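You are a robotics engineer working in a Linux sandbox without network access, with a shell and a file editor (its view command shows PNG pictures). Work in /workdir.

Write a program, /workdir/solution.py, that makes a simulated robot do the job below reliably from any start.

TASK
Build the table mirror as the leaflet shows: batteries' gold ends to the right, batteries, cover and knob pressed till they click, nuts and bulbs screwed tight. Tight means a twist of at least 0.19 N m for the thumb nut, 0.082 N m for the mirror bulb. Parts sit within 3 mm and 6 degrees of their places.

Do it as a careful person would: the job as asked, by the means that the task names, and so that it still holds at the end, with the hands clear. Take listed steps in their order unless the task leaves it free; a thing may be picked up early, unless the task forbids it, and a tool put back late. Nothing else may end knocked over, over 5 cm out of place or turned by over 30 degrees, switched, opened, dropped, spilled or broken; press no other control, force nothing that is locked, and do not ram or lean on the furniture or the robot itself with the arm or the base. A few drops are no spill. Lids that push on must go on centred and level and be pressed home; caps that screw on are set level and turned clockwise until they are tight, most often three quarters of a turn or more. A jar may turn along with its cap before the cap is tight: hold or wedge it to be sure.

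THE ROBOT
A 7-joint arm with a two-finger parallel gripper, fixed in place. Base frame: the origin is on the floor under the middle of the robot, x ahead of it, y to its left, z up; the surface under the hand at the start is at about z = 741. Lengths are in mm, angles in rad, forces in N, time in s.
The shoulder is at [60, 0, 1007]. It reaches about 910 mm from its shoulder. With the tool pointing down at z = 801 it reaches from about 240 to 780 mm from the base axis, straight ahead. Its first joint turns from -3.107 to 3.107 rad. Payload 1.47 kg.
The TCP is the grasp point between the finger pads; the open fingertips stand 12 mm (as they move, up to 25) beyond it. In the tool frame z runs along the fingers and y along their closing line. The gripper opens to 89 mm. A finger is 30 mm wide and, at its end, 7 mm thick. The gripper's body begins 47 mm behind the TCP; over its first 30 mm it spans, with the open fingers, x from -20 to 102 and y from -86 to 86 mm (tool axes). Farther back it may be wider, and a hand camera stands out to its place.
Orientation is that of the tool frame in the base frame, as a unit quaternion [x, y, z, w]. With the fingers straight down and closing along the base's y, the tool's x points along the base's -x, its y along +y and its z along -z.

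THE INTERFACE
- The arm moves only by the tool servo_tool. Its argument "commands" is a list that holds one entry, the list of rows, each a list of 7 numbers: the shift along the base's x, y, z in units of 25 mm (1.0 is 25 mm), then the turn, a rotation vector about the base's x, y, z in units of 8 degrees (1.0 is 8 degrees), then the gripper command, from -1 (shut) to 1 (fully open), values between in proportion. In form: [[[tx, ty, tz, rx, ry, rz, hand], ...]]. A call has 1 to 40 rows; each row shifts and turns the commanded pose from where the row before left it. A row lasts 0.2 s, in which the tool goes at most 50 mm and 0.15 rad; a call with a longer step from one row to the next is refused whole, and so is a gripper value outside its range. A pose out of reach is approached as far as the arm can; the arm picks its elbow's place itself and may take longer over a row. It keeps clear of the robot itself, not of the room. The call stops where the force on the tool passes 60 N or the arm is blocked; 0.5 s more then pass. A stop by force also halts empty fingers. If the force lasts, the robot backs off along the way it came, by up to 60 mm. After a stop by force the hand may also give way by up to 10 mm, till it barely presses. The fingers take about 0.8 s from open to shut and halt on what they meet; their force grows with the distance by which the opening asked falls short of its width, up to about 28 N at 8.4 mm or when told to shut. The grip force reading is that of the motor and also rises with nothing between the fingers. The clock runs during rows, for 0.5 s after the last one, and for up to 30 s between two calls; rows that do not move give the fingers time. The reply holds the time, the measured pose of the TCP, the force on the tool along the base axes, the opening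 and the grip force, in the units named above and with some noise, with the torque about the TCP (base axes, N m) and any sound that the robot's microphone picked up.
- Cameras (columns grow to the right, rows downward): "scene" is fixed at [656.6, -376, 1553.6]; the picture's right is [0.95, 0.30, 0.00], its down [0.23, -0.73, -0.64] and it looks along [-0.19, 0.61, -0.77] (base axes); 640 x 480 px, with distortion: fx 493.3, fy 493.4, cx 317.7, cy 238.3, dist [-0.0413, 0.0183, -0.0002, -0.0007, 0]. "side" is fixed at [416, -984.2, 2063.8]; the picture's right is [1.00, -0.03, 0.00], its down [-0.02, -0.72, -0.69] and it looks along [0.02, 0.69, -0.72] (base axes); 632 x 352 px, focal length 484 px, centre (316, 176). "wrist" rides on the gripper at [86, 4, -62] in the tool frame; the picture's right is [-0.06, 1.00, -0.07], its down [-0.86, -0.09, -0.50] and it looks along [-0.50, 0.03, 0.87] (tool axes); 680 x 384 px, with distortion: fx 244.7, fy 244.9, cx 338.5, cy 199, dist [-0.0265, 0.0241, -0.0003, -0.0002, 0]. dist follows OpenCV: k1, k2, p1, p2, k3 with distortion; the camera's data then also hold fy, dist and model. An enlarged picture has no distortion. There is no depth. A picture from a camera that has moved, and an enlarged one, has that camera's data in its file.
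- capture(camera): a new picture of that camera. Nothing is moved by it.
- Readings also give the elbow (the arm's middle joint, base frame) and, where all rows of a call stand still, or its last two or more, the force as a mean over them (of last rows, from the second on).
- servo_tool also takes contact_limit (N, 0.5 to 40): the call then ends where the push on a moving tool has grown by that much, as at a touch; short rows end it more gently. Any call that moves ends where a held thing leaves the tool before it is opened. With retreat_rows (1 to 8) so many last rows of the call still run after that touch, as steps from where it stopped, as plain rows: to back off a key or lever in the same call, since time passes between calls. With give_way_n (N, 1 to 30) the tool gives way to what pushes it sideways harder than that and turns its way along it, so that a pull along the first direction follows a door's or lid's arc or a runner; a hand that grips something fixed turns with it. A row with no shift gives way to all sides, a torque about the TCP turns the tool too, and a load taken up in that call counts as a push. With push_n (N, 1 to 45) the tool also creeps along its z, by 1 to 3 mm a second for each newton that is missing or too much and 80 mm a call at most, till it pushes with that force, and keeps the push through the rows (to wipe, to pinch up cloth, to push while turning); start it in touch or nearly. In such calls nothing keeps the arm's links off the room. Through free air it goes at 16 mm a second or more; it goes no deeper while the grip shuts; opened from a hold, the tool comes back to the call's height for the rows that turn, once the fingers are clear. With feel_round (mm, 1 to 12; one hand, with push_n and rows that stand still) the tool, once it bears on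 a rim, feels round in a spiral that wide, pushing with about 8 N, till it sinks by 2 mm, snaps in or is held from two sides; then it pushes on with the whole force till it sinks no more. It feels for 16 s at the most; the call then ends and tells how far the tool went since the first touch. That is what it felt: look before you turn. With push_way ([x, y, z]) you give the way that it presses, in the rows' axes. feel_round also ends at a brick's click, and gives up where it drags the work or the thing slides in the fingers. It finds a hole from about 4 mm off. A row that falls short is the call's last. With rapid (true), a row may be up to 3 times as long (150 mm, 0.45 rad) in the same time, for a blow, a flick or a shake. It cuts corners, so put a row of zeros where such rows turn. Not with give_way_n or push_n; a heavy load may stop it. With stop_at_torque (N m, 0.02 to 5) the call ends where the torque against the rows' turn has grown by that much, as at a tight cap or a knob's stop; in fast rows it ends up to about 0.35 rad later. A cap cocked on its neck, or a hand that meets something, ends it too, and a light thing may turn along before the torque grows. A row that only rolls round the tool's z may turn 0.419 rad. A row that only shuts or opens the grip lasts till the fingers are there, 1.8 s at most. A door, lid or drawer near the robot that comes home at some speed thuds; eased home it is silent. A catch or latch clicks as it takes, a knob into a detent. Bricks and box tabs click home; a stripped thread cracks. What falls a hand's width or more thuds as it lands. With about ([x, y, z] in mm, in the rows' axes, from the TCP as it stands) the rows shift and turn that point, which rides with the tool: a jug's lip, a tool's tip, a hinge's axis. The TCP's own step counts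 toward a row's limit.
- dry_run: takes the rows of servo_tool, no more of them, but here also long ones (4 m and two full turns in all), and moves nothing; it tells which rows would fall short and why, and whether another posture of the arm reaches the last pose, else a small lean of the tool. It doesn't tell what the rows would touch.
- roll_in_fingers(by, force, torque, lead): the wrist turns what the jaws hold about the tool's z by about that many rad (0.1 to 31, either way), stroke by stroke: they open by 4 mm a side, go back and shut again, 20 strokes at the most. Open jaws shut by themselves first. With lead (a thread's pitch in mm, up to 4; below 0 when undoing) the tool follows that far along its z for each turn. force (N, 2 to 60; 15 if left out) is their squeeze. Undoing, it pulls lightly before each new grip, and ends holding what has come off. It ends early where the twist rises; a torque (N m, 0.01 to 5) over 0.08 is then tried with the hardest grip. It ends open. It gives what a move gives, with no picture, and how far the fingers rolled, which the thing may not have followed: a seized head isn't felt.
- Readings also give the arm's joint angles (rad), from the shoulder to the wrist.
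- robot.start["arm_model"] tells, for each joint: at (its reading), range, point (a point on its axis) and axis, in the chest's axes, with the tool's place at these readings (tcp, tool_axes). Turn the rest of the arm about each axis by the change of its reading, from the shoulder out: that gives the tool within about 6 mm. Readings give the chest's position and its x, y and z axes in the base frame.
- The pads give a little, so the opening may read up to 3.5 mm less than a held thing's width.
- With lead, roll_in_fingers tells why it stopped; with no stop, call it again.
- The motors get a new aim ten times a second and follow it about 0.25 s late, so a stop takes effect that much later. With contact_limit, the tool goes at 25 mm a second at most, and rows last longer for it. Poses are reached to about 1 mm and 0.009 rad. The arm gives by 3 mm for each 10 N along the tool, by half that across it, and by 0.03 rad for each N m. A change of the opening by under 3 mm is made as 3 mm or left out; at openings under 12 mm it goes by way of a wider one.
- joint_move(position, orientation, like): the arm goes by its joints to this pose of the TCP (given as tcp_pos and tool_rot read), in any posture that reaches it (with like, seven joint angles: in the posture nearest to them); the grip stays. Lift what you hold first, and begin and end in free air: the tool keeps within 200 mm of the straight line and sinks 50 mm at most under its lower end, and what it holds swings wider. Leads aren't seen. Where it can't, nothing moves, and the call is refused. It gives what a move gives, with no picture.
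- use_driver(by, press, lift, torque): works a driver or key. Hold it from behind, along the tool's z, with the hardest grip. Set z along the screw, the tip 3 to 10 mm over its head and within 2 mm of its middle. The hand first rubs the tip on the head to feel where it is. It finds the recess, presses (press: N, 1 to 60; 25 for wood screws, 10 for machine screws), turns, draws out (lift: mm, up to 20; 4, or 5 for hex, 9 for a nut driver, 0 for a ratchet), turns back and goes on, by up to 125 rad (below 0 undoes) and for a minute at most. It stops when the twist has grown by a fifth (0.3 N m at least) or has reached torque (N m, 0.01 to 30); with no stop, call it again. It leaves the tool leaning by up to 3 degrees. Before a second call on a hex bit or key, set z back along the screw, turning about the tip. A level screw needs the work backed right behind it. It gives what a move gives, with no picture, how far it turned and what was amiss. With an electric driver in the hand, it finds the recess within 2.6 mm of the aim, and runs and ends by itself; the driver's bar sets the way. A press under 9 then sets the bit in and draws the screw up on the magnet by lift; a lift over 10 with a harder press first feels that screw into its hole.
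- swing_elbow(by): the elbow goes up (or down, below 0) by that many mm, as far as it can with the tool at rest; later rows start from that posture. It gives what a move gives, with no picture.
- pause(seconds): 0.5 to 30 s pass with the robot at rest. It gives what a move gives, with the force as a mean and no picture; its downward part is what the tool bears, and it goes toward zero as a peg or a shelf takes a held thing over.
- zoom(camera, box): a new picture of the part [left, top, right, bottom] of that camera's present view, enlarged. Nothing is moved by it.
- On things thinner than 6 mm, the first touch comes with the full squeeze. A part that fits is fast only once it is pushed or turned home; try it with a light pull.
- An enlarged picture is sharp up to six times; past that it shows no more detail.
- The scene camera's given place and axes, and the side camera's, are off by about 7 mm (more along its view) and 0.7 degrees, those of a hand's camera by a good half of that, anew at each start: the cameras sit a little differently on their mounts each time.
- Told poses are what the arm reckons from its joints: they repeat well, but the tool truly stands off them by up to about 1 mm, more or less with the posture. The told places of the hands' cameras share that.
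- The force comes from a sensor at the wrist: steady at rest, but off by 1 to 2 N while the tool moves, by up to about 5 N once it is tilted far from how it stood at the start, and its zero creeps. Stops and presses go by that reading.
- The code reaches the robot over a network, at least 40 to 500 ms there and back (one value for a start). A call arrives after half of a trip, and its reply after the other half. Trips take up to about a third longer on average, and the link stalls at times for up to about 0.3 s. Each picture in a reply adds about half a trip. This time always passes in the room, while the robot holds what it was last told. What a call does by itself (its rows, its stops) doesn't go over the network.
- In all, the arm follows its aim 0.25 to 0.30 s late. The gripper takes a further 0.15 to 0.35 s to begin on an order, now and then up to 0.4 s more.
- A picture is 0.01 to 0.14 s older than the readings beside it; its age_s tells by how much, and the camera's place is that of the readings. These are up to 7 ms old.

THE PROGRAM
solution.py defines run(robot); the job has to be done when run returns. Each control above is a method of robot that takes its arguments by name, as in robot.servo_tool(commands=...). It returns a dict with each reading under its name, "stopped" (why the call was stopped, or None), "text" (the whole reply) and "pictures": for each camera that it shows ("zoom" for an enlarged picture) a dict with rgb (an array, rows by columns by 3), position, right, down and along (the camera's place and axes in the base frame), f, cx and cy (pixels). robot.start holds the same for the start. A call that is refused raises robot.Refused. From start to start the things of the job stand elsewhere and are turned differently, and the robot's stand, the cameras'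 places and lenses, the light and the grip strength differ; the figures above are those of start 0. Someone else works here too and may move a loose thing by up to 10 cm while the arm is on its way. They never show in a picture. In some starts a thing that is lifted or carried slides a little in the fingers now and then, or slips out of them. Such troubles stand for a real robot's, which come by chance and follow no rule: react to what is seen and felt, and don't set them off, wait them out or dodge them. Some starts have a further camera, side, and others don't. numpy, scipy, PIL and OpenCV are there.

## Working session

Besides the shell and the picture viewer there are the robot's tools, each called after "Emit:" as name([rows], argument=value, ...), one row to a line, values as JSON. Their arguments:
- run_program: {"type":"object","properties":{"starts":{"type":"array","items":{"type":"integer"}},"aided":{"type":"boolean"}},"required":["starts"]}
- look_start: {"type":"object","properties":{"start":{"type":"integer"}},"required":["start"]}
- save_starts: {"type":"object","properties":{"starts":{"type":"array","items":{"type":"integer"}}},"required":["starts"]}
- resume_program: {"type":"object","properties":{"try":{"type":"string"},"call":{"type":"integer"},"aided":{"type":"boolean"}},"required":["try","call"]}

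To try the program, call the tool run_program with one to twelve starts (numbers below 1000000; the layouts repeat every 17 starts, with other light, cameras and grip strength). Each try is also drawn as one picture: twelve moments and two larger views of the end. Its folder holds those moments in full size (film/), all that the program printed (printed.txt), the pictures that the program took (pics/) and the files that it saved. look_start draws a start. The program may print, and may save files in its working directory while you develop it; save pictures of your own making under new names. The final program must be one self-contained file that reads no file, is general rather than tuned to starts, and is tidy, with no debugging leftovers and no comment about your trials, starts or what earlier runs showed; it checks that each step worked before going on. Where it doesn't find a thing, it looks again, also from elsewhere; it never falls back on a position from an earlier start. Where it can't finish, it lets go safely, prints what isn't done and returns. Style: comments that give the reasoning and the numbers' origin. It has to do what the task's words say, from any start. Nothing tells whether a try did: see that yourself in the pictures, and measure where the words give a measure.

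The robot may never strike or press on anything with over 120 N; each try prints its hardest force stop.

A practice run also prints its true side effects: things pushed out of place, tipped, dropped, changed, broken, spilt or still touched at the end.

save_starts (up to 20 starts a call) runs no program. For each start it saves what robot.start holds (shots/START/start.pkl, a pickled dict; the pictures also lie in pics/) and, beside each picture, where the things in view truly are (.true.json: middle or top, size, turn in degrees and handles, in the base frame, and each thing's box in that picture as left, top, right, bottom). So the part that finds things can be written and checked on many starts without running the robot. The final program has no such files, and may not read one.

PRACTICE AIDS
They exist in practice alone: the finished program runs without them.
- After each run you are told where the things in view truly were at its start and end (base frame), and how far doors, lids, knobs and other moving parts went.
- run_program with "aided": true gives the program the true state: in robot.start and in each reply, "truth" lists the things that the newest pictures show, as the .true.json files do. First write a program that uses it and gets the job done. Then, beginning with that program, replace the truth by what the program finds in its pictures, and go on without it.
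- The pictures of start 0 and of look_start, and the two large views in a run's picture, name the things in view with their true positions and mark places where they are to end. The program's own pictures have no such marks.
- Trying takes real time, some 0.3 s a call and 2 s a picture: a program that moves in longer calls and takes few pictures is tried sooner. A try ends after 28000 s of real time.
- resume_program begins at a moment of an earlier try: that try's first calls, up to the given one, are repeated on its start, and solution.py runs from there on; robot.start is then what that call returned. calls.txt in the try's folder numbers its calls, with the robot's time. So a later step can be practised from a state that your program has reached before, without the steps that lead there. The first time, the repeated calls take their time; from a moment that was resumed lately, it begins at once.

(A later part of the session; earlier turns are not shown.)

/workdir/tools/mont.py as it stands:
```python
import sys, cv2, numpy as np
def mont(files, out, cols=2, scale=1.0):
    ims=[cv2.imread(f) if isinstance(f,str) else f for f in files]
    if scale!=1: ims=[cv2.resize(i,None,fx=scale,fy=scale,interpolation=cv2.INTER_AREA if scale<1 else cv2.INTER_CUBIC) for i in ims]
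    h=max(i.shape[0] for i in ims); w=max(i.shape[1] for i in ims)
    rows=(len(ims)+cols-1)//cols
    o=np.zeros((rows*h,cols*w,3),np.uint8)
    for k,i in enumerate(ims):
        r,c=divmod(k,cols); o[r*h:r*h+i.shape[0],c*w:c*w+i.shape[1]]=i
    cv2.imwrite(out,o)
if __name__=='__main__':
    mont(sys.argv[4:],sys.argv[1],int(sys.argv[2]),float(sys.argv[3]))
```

Emit:
run_program(starts=[0,1,3,6], aided=true)

```text
start 0: the program ran to its end; ended at 69 s after 136 calls; force stops 0; side effects: none; picture: runs/004_start0/film.png
truly, at the start (base frame, mm): table mirror base middle [430.0, 304.0, 832.0], turned -53.0 degrees; grooved pillar middle [130.0, 511.0, 807.0], turned -56.0 degrees; grooved pillar middle [181.0, 430.0, 807.0], turned -34.0 degrees; mirror pane middle [206.0, 534.0, 804.0], turned 133.0 degrees; light bar middle [109.0, 436.0, 767.0], turned 125.0 degrees; brush cup middle [643.0, -75.0, 772.0], turned 48.0 degrees; battery middle [539.0, 30.0, 756.0], turned 138.0 degrees; battery middle [506.0, -11.0, 752.0], turned 51.0 degrees; battery cover middle [576.0, -31.0, 752.0], turned -140.0 degrees; thumb nut middle [558.0, 81.0, 752.0], turned 104.0 degrees; thumb nut middle [600.0, 47.0, 752.0], turned -142.0 degrees; mirror bulb middle [605.0, 103.0, 778.0], turned 74.0 degrees; mirror bulb middle [671.0, 112.0, 754.0], turned -132.0 degrees; mirror bulb middle [710.0, 9.0, 778.0], turned 150.0 degrees; dimmer knob middle [697.0, -45.0, 754.0], turned 176.0 degrees; table mirror leaflet middle [788.0, 339.0, 874.0], turned -54.0 degrees
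truly, at the end (base frame, mm): table mirror base middle [430.0, 304.0, 832.0], turned -53.0 degrees; grooved pillar middle [130.0, 511.0, 807.0], turned -56.0 degrees; grooved pillar middle [181.0, 430.0, 807.0], turned -34.0 degrees; mirror pane middle [206.0, 534.0, 804.0], turned 133.0 degrees; light bar middle [109.0, 436.0, 767.0], turned 125.0 degrees; brush cup middle [643.0, -75.0, 772.0], turned 48.0 degrees; battery middle [539.0, 30.0, 756.0], turned 138.0 degrees; battery middle [506.0, -11.0, 752.0], turned 51.0 degrees; battery cover middle [576.0, -31.0, 752.0], turned -140.0 degrees; thumb nut middle [558.0, 81.0, 752.0], turned 104.0 degrees; thumb nut middle [600.0, 47.0, 752.0], turned -142.0 degrees; mirror bulb middle [605.0, 103.0, 778.0], turned 74.0 degrees; mirror bulb middle [671.0, 112.0, 754.0], turned -132.0 degrees; mirror bulb middle [710.0, 9.0, 778.0], turned 150.0 degrees; dimmer knob middle [697.0, -45.0, 754.0], turned 176.0 degrees; table mirror leaflet middle [788.0, 339.0, 874.0], turned -54.0 degrees
1.312]
0.3 [ 0.  -0.2  0.2] moved [ 0.  -0.1 -0.1] err [-0.4  0.3 -0.4] [0.412, -0.003, 0.276, 1.831, 0.002, 1.312, -1.312]
0.3 [ 0.2  0.2 -0.1] moved [0.  0.1 0.1] err [-0.6  0.2 -0.1] [0.412, -0.003, 0.276, 1.831, 0.002, 1.312, -1.312]
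0.6 [-0.5 -0.3  0. ] moved [ 0.   0.  -0.1] err [-0.1  0.5 -0.3] [0.412, -0.003, 0.276, 1.831, 0.002, 1.312, -1.312]
0.6 [-0.5 -0.  -0.3] moved [ 0.  -0.1  0. ] err [0.4 0.5 0. ] [0.412, -0.003, 0.276, 1.831, 0.002, 1.312, -1.312]
0.6 [-0.5 -0.3 -0.2] moved [-1.  -0.2  0.1] err [-0.1  0.6  0.3] [0.412, -0.007, 0.276, 1.834, 0.002, 1.312, -1.312]
1 [ 0.4  0.9 -0.1] moved [ 0.1  0.  -0.1] err [-0.4 -0.3  0.3] [0.412, -0.007, 0.276, 1.834, 0.002, 1.312, -1.312]
1 [ 0.9 -0.4  0.2] moved [1.3 0.3 0. ] err [0.1 0.4 0.1] [0.412, -0.003, 0.276, 1.831, 0.002, 1.312, -1.312]
1 [ 0.8  0.1 -0.6] moved [0.3 0.2 0. ] err [-0.4  0.5  0.7] [0.412, 0.0, 0.276, 1.827, 0.0, 1.314, -1.312]
2 [-1.8 -0.9  0.4] moved [-1.5 -1.9  0.2] err [-0.2 -0.5  0.5] [0.41, -0.009, 0.276, 1.836, 0.002, 1.312, -1.316]
2 [-1.9 -0.4 -0.3] moved [-1.8 -0.1 -0.2] err [-0.  -0.2  0.6] [0.41, -0.014, 0.276, 1.843, 0.005, 1.311, -1.316]
2 [1.6 0.6 1. ] moved [2.  0.6 1. ] err [ 0.4 -0.2  0.6] [0.41, -0.007, 0.276, 1.833, 0.002, 1.316, -1.316]
3 [-1.9 -0.4  2.3] moved [-2.5  0.5  2.2] err [-0.2  0.6  0.5] [0.412, -0.014, 0.278, 1.834, 0.003, 1.319, -1.312]
3 [ 1.8 -1.5  1.8] moved [ 2.  -2.   0.8] err [-0.   0.2 -0.5] [0.408, -0.012, 0.274, 1.829, 0.003, 1.323, -1.318]
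3 [2.6 1.5 0.5] moved [2.9 1.7 1.3] err [0.3 0.4 0.3] [0.408, -0.002, 0.276, 1.813, 0.0, 1.328, -1.316]
5 [-0.6  3.   4. ] moved [-1.   2.7  3.6] err [-0.   0.1 -0.1] [0.412, 0.002, 0.278, 1.801, 0.0, 1.339, -1.311]
5 [4.  2.9 0.8] moved [3.5 3.4 1.4] err [-0.5  0.6  0.5] [0.414, 0.019, 0.279, 1.777, -0.005, 1.346, -1.306]
5 [-4.4 -0.   2.4] moved [-3.9 -0.5  2.2] err [-0.   0.1  0.3] [0.415, 0.007, 0.281, 1.784, -0.002, 1.349, -1.304]
10 [-9.1  2.8  3. ] moved [-8.6  2.8  2.9] err [0.5 0.1 0.2] [0.421, -0.009, 0.288, 1.794, 0.002, 1.356, -1.292]
10 [ 4.6 -7.8 -4.3] moved [ 3.6 -7.9 -4.1] err [-0.5 -0.   0.4] [0.412, -0.017, 0.279, 1.815, 0.005, 1.342, -1.311]
10 [-2.  -5.5  8.1] moved [-1.4 -5.6  8.1] err [ 0.1 -0.1  0.4] [0.407, -0.033, 0.274, 1.81, 0.01, 1.363, -1.321]
30 [-22.9  15.2 -12. ] moved [-22.8  14.7 -12.6] err [ 0.3 -0.6 -0.3] [0.431, -0.061, 0.3, 1.874, 0.017, 1.326, -1.272]
30 [22.  18.4  8.8] moved [21.7 19.7  8.8] err [-0.1  0.7 -0.3] [0.44, 0.044, 0.311, 1.735, -0.014, 1.365, -1.25]

start 1: the program ran to its end; ended at 79 s after 136 calls; force stops 0; side effects: none; picture: runs/004_start1/film.png
truly, at the start (base frame, mm): table mirror base middle [447.0, 401.0, 845.0], turned -40.0 degrees; grooved pillar middle [89.0, 646.0, 817.0], turned -54.0 degrees; grooved pillar middle [236.0, 575.0, 817.0], turned -57.0 degrees; mirror pane middle [206.0, 666.0, 814.0], turned 143.0 degrees; light bar middle [104.0, 549.0, 771.0], turned 133.0 degrees; brush cup middle [741.0, 73.0, 777.0], turned -11.0 degrees; battery middle [619.0, 307.0, 755.0], turned -126.0 degrees; battery middle [578.0, 162.0, 755.0], turned -96.0 degrees; battery cover middle [645.0, 146.0, 755.0], turned -87.0 degrees; thumb nut middle [751.0, 207.0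, 755.0], turned -66.0 degrees; thumb nut middle [690.0, 220.0, 755.0], turned -180.0 degrees; mirror bulb middle [659.0, 303.0, 784.0], turned 90.0 degrees; mirror bulb middle [730.0, 262.0, 784.0], turned -144.0 degrees; mirror bulb middle [809.0, 167.0, 762.0], turned -52.0 degrees; dimmer knob middle [617.0, 234.0, 756.0], turned -47.0 degrees; bulb and battery tray middle [689.0, 192.0, 752.0], turned -30.0 degrees
truly, at the end (base frame, mm): table mirror base middle [447.0, 401.0, 845.0], turned -40.0 degrees; grooved pillar middle [89.0, 646.0, 817.0], turned -54.0 degrees; grooved pillar middle [236.0, 575.0, 817.0], turned -57.0 degrees; mirror pane middle [206.0, 666.0, 814.0], turned 143.0 degrees; light bar middle [104.0, 549.0, 771.0], turned 133.0 degrees; brush cup middle [741.0, 73.0, 777.0], turned -11.0 degrees; battery middle [619.0, 307.0, 755.0], turned -126.0 degrees; battery middle [578.0, 162.0, 755.0], turned -96.0 degrees; battery cover middle [645.0, 146.0, 755.0], turned -87.0 degrees; thumb nut middle [751.0, 207.0, 755.0], turned -66.0 degrees; thumb nut middle [690.0, 220.0, 755.0], turned -180.0 degrees; mirror bulb middle [659.0, 303.0, 784.0], turned 90.0 degrees; mirror bulb middle [730.0, 262.0, 784.0], turned -144.0 degrees; mirror bulb middle [809.0, 167.0, 762.0], turned -52.0 degrees; dimmer knob middle [617.0, 234.0, 756.0], turned -47.0 degrees; table mirror leaflet middle [806.0, 534.0, 874.0], turned -53.0 degrees
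3 [ 0.  -0.2  0.2] moved [0.  0.  0.1] err [-0.4 -0.1 -0.4] [0.744, 0.272, 0.072, 1.482, -0.017, 1.384, -1.185]
0.3 [ 0.2  0.2 -0.1] moved [ 0.9  0.1 -0.1] err [ 0.3 -0.2 -0.3] [0.742, 0.276, 0.072, 1.478, -0.017, 1.386, -1.185]
0.6 [-0.5 -0.3  0. ] moved [-1.1 -0.1  0.2] err [-0.3  0.  -0.2] [0.744, 0.272, 0.072, 1.482, -0.017, 1.384, -1.185]
0.6 [-0.5 -0.  -0.3] moved [ 0.1  0.  -0.1] err [0.3 0.1 0. ] [0.744, 0.274, 0.072, 1.482, -0.017, 1.384, -1.185]
0.6 [-0.5 -0.3 -0.2] moved [-1.  -0.8 -0.1] err [-0.2 -0.4  0.1] [0.744, 0.267, 0.072, 1.491, -0.017, 1.382, -1.185]
1 [ 0.4  0.9 -0.1] moved [0.1 1.  0. ] err [-0.5 -0.3  0.2] [0.744, 0.271, 0.072, 1.485, -0.017, 1.384, -1.183]
1 [ 0.9 -0.4  0.2] moved [ 1.2 -0.3 -0.1] err [-0.1 -0.2 -0.1] [0.742, 0.274, 0.072, 1.482, -0.017, 1.384, -1.185]
1 [ 0.8  0.1 -0.6] moved [ 0.8 -0.3  0.1] err [-0.1 -0.6  0.6] [0.742, 0.276, 0.072, 1.478, -0.017, 1.386, -1.187]
2 [-1.8 -0.9  0.4] moved [-1.2 -0.5  0.2] err [ 0.4 -0.2  0.4] [0.742, 0.269, 0.072, 1.487, -0.017, 1.382, -1.185]
2 [-1.9 -0.4 -0.3] moved [-2.1  0.  -0.6] err [0.3 0.2 0.1] [0.744, 0.265, 0.073, 1.496, -0.017, 1.381, -1.183]
2 [1.6 0.6 1. ] moved [1.3 0.7 1.1] err [-0.   0.3  0.2] [0.742, 0.271, 0.073, 1.484, -0.017, 1.386, -1.183]
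3 [-1.9 -0.4  2.3] moved [-2.3 -0.7  2. ] err [-0.4 -0.1 -0.1] [0.744, 0.262, 0.075, 1.489, -0.017, 1.389, -1.182]
3 [ 1.8 -1.5  1.8] moved [ 2.3 -1.3  2.1] err [0.1 0.2 0.2] [0.74, 0.264, 0.073, 1.48, -0.017, 1.395, -1.185]
3 [2.6 1.5 0.5] moved [2.2 0.7 0. ] err [-0.3 -0.6 -0.3] [0.738, 0.274, 0.072, 1.468, -0.017, 1.4, -1.187]
5 [-0.6  3.   4. ] moved [-0.7  3.5  4.1] err [-0.3 -0.1 -0.2] [0.742, 0.281, 0.075, 1.445, -0.019, 1.412, -1.182]
5 [4.  2.9 0.8] moved [4.7 2.5 0.8] err [ 0.4 -0.5 -0.2] [0.742, 0.302, 0.075, 1.414, -0.021, 1.424, -1.185]
5 [-4.4 -0.   2.4] moved [-5.1  0.4  2.1] err [-0.3 -0.1 -0.5] [0.745, 0.29, 0.077, 1.424, -0.021, 1.426, -1.178]
10 [-9.1  2.8  3. ] moved [-8.6  2.5  3.7] err [ 0.2 -0.4  0.2] [0.754, 0.274, 0.084, 1.436, -0.023, 1.429, -1.162]
10 [ 4.6 -7.8 -4.3] moved [ 4.5 -7.  -4.3] err [0.1 0.4 0.2] [0.742, 0.265, 0.079, 1.461, -0.019, 1.414, -1.178]
10 [-2.  -5.5  8.1] moved [-1.6 -6.2  7.7] err [ 0.5 -0.3 -0.2] [0.737, 0.246, 0.079, 1.464, -0.017, 1.429, -1.185]
30 [-22.9  15.2 -12. ] moved [-23.1  16.  -11.4] err [0.4 0.5 0.3] [0.766, 0.229, 0.101, 1.52, -0.023, 1.391, -1.131]
30 [22.  18.4  8.8] moved [22.4 18.   8.6] err [0.7 0.1 0.1] [0.768, 0.342, 0.099, 1.34, -0.031, 1.457, -1.134]

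start 3: the program ran to its end; ended at 69 s after 136 calls; force stops 0; side effects: none; picture: runs/004_start3/film.png
truly, at the start (base frame, mm): table mirror base middle [424.0, -83.0, 841.0], turned -108.0 degrees; grooved pillar middle [504.0, 281.0, 815.0], turned -106.0 degrees; grooved pillar middle [448.0, 152.0, 815.0], turned -91.0 degrees; mirror pane middle [553.0, 183.0, 811.0], turned 74.0 degrees; light bar middle [395.0, 219.0, 771.0], turned 80.0 degrees; brush cup middle [259.0, -470.0, 776.0], turned 85.0 degrees; battery middle [311.0, -303.0, 755.0], turned -26.0 degrees; battery middle [267.0, -292.0, 759.0], turned 76.0 degrees; battery cover middle [260.0, -391.0, 755.0], turned 2.0 degrees; thumb nut middle [374.0, -277.0, 755.0], turned -118.0 degrees; thumb nut middle [369.0, -359.0, 755.0], turned 98.0 degrees; mirror bulb middle [417.0, -329.0, 782.0], turned 171.0 degrees; mirror bulb middle [399.0, -404.0, 782.0], turned -12.0 degrees; mirror bulb middle [380.0, -479.0, 782.0], turned 32.0 degrees; dimmer knob middle [332.0, -461.0, 756.0], turned 154.0 degrees; mirror frame tray middle [472.0, 207.0, 756.0], turned -106.0 degrees
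truly, at the end (base frame, mm): table mirror base middle [424.0, -83.0, 841.0], turned -108.0 degrees; grooved pillar middle [504.0, 281.0, 815.0], turned -106.0 degrees; grooved pillar middle [448.0, 152.0, 815.0], turned -91.0 degrees; mirror pane middle [553.0, 183.0, 811.0], turned 74.0 degrees; light bar middle [395.0, 219.0, 771.0], turned 80.0 degrees; brush cup middle [259.0, -470.0, 776.0], turned 85.0 degrees; battery middle [311.0, -303.0, 755.0], turned -26.0 degrees; battery middle [267.0, -292.0, 759.0], turned 76.0 degrees; battery cover middle [260.0, -391.0, 755.0], turned 2.0 degrees; thumb nut middle [374.0, -277.0, 755.0], turned -118.0 degrees; thumb nut middle [369.0, -359.0, 755.0], turned 98.0 degrees; mirror bulb middle [417.0, -329.0, 782.0], turned 171.0 degrees; mirror bulb middle [399.0, -404.0, 782.0], turned -12.0 degrees; mirror bulb middle [380.0, -479.0, 782.0], turned 32.0 degrees; dimmer knob middle [332.0, -461.0, 756.0], turned 154.0 degrees; mirror frame tray middle [472.0, 207.0, 756.0], turned -106.0 degrees
moved [ 0.7 -1.1  0.1] err [ 0.2 -0.4 -0.1] [0.087, -0.372, -0.262, 2.18, -0.101, 1.323, -2.136]
0.3 [ 0.2  0.2 -0.1] moved [-0.1  0.2 -0.1] err [-0.1 -0.4 -0. ] [0.087, -0.372, -0.26, 2.18, -0.101, 1.323, -2.136]
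0.6 [-0.5 -0.3  0. ] moved [0. 0. 0.] err [ 0.4 -0.1 -0.1] [0.087, -0.372, -0.26, 2.18, -0.101, 1.323, -2.136]
0.6 [-0.5 -0.  -0.3] moved [-1.4  0.2 -0.1] err [-0.5  0.2  0.1] [0.087, -0.377, -0.26, 2.185, -0.103, 1.323, -2.135]
0.6 [-0.5 -0.3 -0.2] moved [ 0.1 -0.1  0.1] err [0.1 0.4 0.4] [0.087, -0.377, -0.26, 2.183, -0.103, 1.325, -2.135]
1 [ 0.4  0.9 -0.1] moved [0. 0. 0.] err [-0.3 -0.5  0.5] [0.087, -0.377, -0.26, 2.183, -0.101, 1.325, -2.135]
1 [ 0.9 -0.4  0.2] moved [1.4 0.4 0.1] err [0.3 0.3 0.4] [0.087, -0.372, -0.26, 2.18, -0.101, 1.323, -2.135]
1 [ 0.8  0.1 -0.6] moved [ 0.9  0.  -1. ] err [0.4 0.2 0. ] [0.089, -0.368, -0.26, 2.18, -0.101, 1.319, -2.135]
2 [-1.8 -0.9  0.4] moved [-2.  -1.3  0.1] err [ 0.1 -0.2 -0.3] [0.086, -0.375, -0.262, 2.185, -0.103, 1.321, -2.136]
2 [-1.9 -0.4 -0.3] moved [-1.6  0.2  0.2] err [0.5 0.4 0.2] [0.086, -0.38, -0.262, 2.19, -0.105, 1.323, -2.136]
2 [1.6 0.6 1. ] moved [0.9 0.6 0.8] err [-0.2  0.4 -0. ] [0.087, -0.379, -0.26, 2.185, -0.103, 1.325, -2.135]
3 [-1.9 -0.4  2.3] moved [-1.3 -0.7  2.4] err [0.4 0.  0.1] [0.086, -0.382, -0.262, 2.182, -0.103, 1.332, -2.136]
3 [ 1.8 -1.5  1.8] moved [ 1.5 -1.8  2.1] err [ 0.1 -0.2  0.4] [0.086, -0.377, -0.264, 2.171, -0.103, 1.337, -2.14]
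3 [2.6 1.5 0.5] moved [ 2.6  2.3 -0.3] err [ 0.1  0.6 -0.4] [0.089, -0.368, -0.262, 2.164, -0.101, 1.335, -2.136]
5 [-0.6  3.   4. ] moved [-0.8  2.8  4.4] err [-0.   0.4 -0. ] [0.091, -0.374, -0.257, 2.157, -0.099, 1.349, -2.129]
5 [4.  2.9 0.8] moved [4.3 2.9 0.9] err [0.3 0.4 0.1] [0.096, -0.36, -0.251, 2.145, -0.094, 1.347, -2.124]
5 [-4.4 -0.   2.4] moved [-4.4  0.   1.7] err [ 0.3  0.4 -0.6] [0.093, -0.375, -0.251, 2.15, -0.098, 1.356, -2.124]
10 [-9.1  2.8  3. ] moved [-9.8  2.4  3.4] err [-0.4  0.  -0.2] [0.093, -0.41, -0.244, 2.171, -0.103, 1.37, -2.115]
10 [ 4.6 -7.8 -4.3] moved [ 5.1 -7.8 -3.6] err [ 0.1 -0.   0.5] [0.089, -0.387, -0.26, 2.161, -0.103, 1.36, -2.135]
10 [-2.  -5.5  8.1] moved [-1.9 -5.5  7.9] err [ 0.2 -0.   0.3] [0.086, -0.391, -0.267, 2.142, -0.106, 1.379, -2.147]
30 [-22.9  15.2 -12. ] moved [-23.2  15.  -12.6] err [-0.  -0.2 -0.4] [0.086, -0.482, -0.237, 2.248, -0.117, 1.365, -2.107]
30 [22.  18.4  8.8] moved [23.2 19.1  9.3] err [1.1 0.5 0.1] [0.11, -0.408, -0.211, 2.169, -0.089, 1.374, -2.066]

start 6: the program ran to its end; ended at 111 s after 136 calls; force stops 0; side effects: none; picture: runs/004_start6/film.png
truly, at the start (base frame, mm): table mirror base middle [417.0, 290.0, 838.0], turned -43.0 degrees; grooved pillar middle [116.0, 506.0, 810.0], turned -35.0 degrees; grooved pillar middle [168.0, 412.0, 810.0], turned -55.0 degrees; mirror pane middle [195.0, 522.0, 807.0], turned 137.0 degrees; light bar middle [90.0, 401.0, 765.0], turned -50.0 degrees; brush cup middle [666.0, -34.0, 771.0], turned -60.0 degrees; battery middle [534.0, 141.0, 749.0], turned 47.0 degrees; battery middle [539.0, 72.0, 749.0], turned 68.0 degrees; battery cover middle [604.0, 32.0, 749.0], turned 149.0 degrees; thumb nut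 middle [581.0, 123.0, 749.0], turned 148.0 degrees; thumb nut middle [659.0, 128.0, 749.0], turned -68.0 degrees; mirror bulb middle [608.0, 220.0, 774.0], turned 137.0 degrees; mirror bulb middle [711.0, 84.0, 756.0], turned 48.0 degrees; mirror bulb middle [792.0, 138.0, 750.0], turned -141.0 degrees; dimmer knob middle [723.0, 11.0, 751.0], turned 87.0 degrees; bulb and battery tray middle [650.0, 77.0, 747.0], turned -43.0 degrees
truly, at the end (base frame, mm): table mirror base middle [417.0, 290.0, 838.0], turned -43.0 degrees; grooved pillar middle [116.0, 506.0, 810.0], turned -35.0 degrees; grooved pillar middle [168.0, 412.0, 810.0], turned -55.0 degrees; mirror pane middle [195.0, 522.0, 807.0], turned 137.0 degrees; light bar middle [90.0, 401.0, 765.0], turned -50.0 degrees; brush cup middle [666.0, -34.0, 771.0], turned -60.0 degrees; battery middle [534.0, 141.0, 749.0], turned 47.0 degrees; battery middle [539.0, 72.0, 749.0], turned 68.0 degrees; battery cover middle [604.0, 32.0, 749.0], turned 149.0 degrees; thumb nut middle [581.0, 123.0, 749.0], turned 148.0 degrees; thumb nut middle [659.0, 128.0, 749.0], turned -68.0 degrees; mirror bulb middle [608.0, 220.0, 774.0], turned 137.0 degrees; mirror bulb middle [711.0, 84.0, 756.0], turned 48.0 degrees; mirror bulb middle [792.0, 138.0, 750.0], turned -141.0 degrees; dimmer knob middle [723.0, 11.0, 751.0], turned 87.0 degrees; table mirror leaflet middle [757.0, 442.0, 869.0], turned -38.0 degrees
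8, -1.328]
0.3 [ 0.  -0.2  0.2] moved [-0.1  0.   0. ] err [ 0.1  0.2 -0.1] [0.557, -0.068, 0.12, 1.918, 0.012, 1.288, -1.328]
0.3 [ 0.2  0.2 -0.1] moved [0.1 0.  0. ] err [-0.   0.   0.1] [0.557, -0.068, 0.12, 1.918, 0.012, 1.288, -1.328]
0.6 [-0.5 -0.3  0. ] moved [-0.1  0.   0. ] err [0.4 0.3 0. ] [0.557, -0.068, 0.12, 1.918, 0.012, 1.288, -1.328]
0.6 [-0.5 -0.  -0.3] moved [-1.1  0.1 -0.2] err [-0.2  0.5  0.1] [0.557, -0.07, 0.12, 1.92, 0.012, 1.288, -1.326]
0.6 [-0.5 -0.3 -0.2] moved [ 0.1  0.  -0.1] err [0.4 0.8 0.2] [0.557, -0.07, 0.12, 1.92, 0.012, 1.288, -1.326]
1 [ 0.4  0.9 -0.1] moved [ 0.  -0.1  0. ] err [ 0.  -0.2  0.3] [0.557, -0.07, 0.12, 1.92, 0.012, 1.288, -1.326]
1 [ 0.9 -0.4  0.2] moved [ 1.  -0.2 -0.1] err [ 0.2 -0.   0. ] [0.555, -0.066, 0.12, 1.918, 0.012, 1.288, -1.328]
1 [ 0.8  0.1 -0.6] moved [ 1.1  0.  -1.1] err [ 0.5 -0.1 -0.5] [0.555, -0.065, 0.12, 1.916, 0.01, 1.286, -1.33]
2 [-1.8 -0.9  0.4] moved [-2.2 -0.9  1.5] err [ 0.  -0.1  0.6] [0.555, -0.073, 0.12, 1.923, 0.012, 1.288, -1.328]
2 [-1.9 -0.4 -0.3] moved [-1.9  0.2 -0.8] err [0.1 0.5 0.1] [0.557, -0.079, 0.122, 1.93, 0.012, 1.286, -1.326]
2 [1.6 0.6 1. ] moved [1.2 0.1 1.4] err [-0.3 -0.   0.5] [0.555, -0.073, 0.12, 1.923, 0.012, 1.29, -1.328]
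3 [-1.9 -0.4  2.3] moved [-1.4 -0.2  1.8] err [0.2 0.1 0. ] [0.557, -0.079, 0.122, 1.922, 0.012, 1.295, -1.326]
3 [ 1.8 -1.5  1.8] moved [ 2.2 -1.9  2.4] err [ 0.6 -0.2  0.6] [0.553, -0.077, 0.119, 1.915, 0.012, 1.302, -1.332]
3 [2.6 1.5 0.5] moved [ 2.1  1.3 -0.5] err [ 0.1 -0.4 -0.4] [0.553, -0.068, 0.119, 1.906, 0.012, 1.302, -1.332]
5 [-0.6  3.   4. ] moved [-0.2  3.4  4.3] err [ 0.6  0.  -0.1] [0.555, -0.063, 0.122, 1.888, 0.01, 1.312, -1.326]
5 [4.  2.9 0.8] moved [3.8 3.  1.3] err [0.4 0.1 0.4] [0.555, -0.047, 0.124, 1.866, 0.009, 1.319, -1.325]
5 [-4.4 -0.   2.4] moved [-4.8 -0.1  1.5] err [-0.   0.  -0.5] [0.559, -0.058, 0.127, 1.874, 0.01, 1.323, -1.319]
10 [-9.1  2.8  3. ] moved [-8.9  2.9  3.5] err [ 0.2  0.1 -0. ] [0.565, -0.077, 0.134, 1.885, 0.014, 1.33, -1.306]
10 [ 4.6 -7.8 -4.3] moved [ 4.6 -7.9 -5.2] err [ 0.2 -0.  -0.9] [0.555, -0.08, 0.126, 1.902, 0.014, 1.316, -1.325]
10 [-2.  -5.5  8.1] moved [-2.2 -5.7  9.4] err [ 0.  -0.2  0.4] [0.552, -0.101, 0.12, 1.899, 0.016, 1.34, -1.332]
30 [-22.9  15.2 -12. ] moved [-22.2  15.3 -12.8] err [ 0.8 -0.1 -0.5] [0.576, -0.124, 0.152, 1.957, 0.021, 1.304, -1.278]
30 [22.  18.4  8.8] moved [21.4 19.1  9.8] err [0.1 0.6 0.5] [0.576, -0.024, 0.159, 1.824, 0.007, 1.339, -1.269]
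```

```bash
cd /workdir; ls runs; python3 -m pip list 2>/dev/null | head -40; which gcc g++ cc
```

```text
002_start0
003_start0
004_start0
004_start1
004_start3
004_start6which: no gcc in (/usr/local/sbin:/usr/local/bin:/usr/sbin:/usr/bin:/sbin:/bin)
which: no g++ in (/usr/local/sbin:/usr/local/bin:/usr/sbin:/usr/bin:/sbin:/bin)
which: no cc in (/usr/local/sbin:/usr/local/bin:/usr/sbin:/usr/bin:/sbin:/bin)
```

```bash
cd /workdir; head -1 runs/004_start*/printed.txt; cat > tools/show.py <<'EOF'
import sys,pickle,cv2
sys.path.insert(0,'/workdir/tools')
from mont import mont
d=pickle.load(open(sys.argv[1]+'/shots.pkl','rb'))
ims=[]
for i,s in enumerate(d['shots']):
    if s['tag'] in sys.argv[4:] or str(i) in sys.argv[4:]:
        im=cv2.imdecode(s['pic']['rgb'],1)[:,:,::-1].copy(); cv2.putText(im,str(i),(5,20),0,0.7,(0,255,255),2); ims.append(im)
mont(ims,'/workdir/tmp/a.png',int(sys.argv[2]),float(sys.argv[3]))
EOF
python3 tools/show.py runs/004_start3 3 1 0 1 2 3 4 5 7 13 19
```

```text
==> runs/004_start0/printed.txt <==
72.39332222938538 42.5

==> runs/004_start1/printed.txt <==
74.04957056045532 51.1

==> runs/004_start3/printed.txt <==
67.27307057380676 43.2

==> runs/004_start6/printed.txt <==
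refused cup [np.float64(198.2949228813619), 0, np.float64(417.446340656763), np.float64(-18.95173460431983)] -18.95173460431983 is not a number from 0 to 384
```

View /workdir/tmp/a.png

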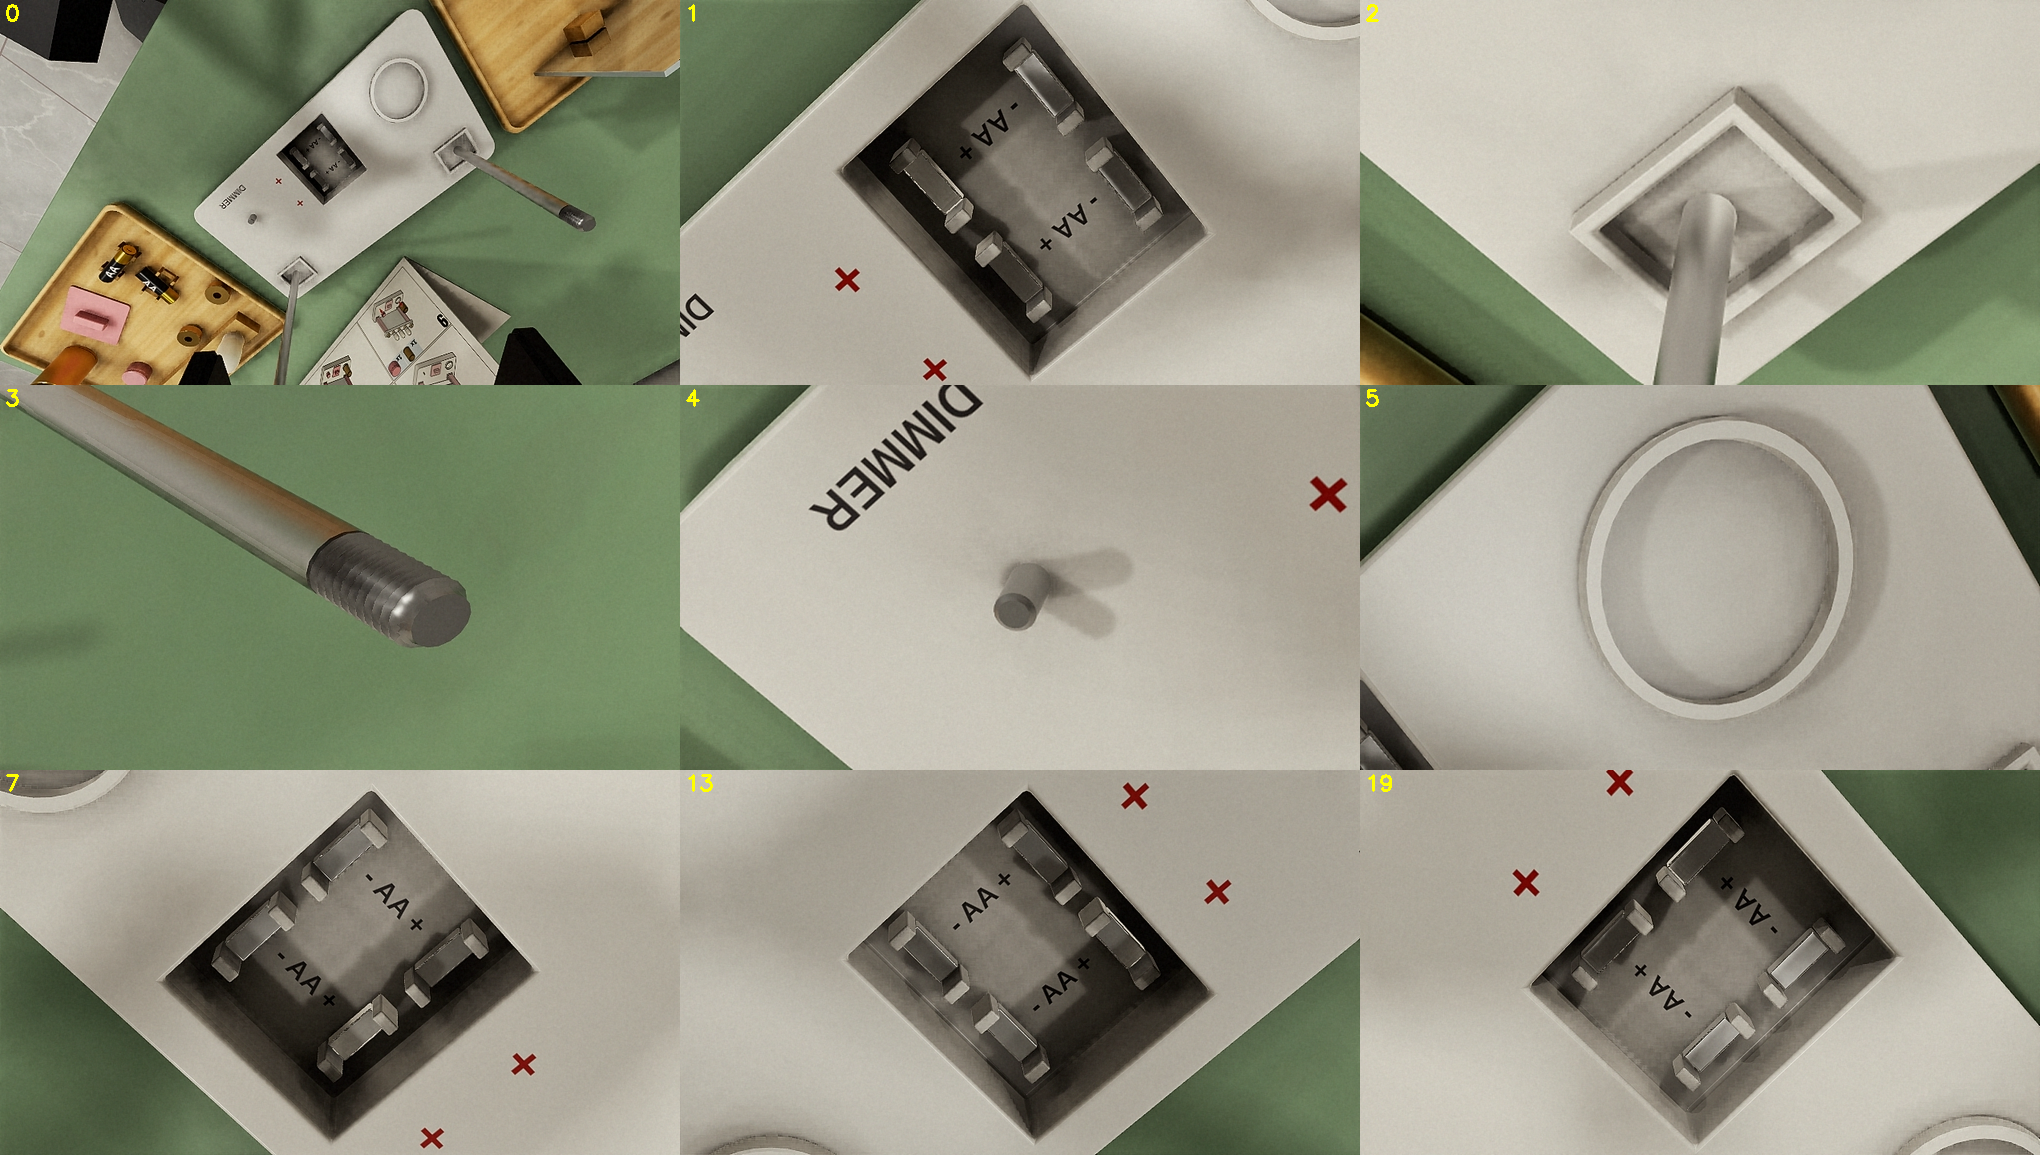

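```bash
cd /workdir; python3 tools/show.py runs/004_start3 3 1 24 25 26 29 30 31 32 37 42; cp tmp/a.png tmp/b.png;  python3 tools/show.py runs/004_start0 3 1 56 57 58 59 60 62 63 65 66
```

```text
(no output)
```

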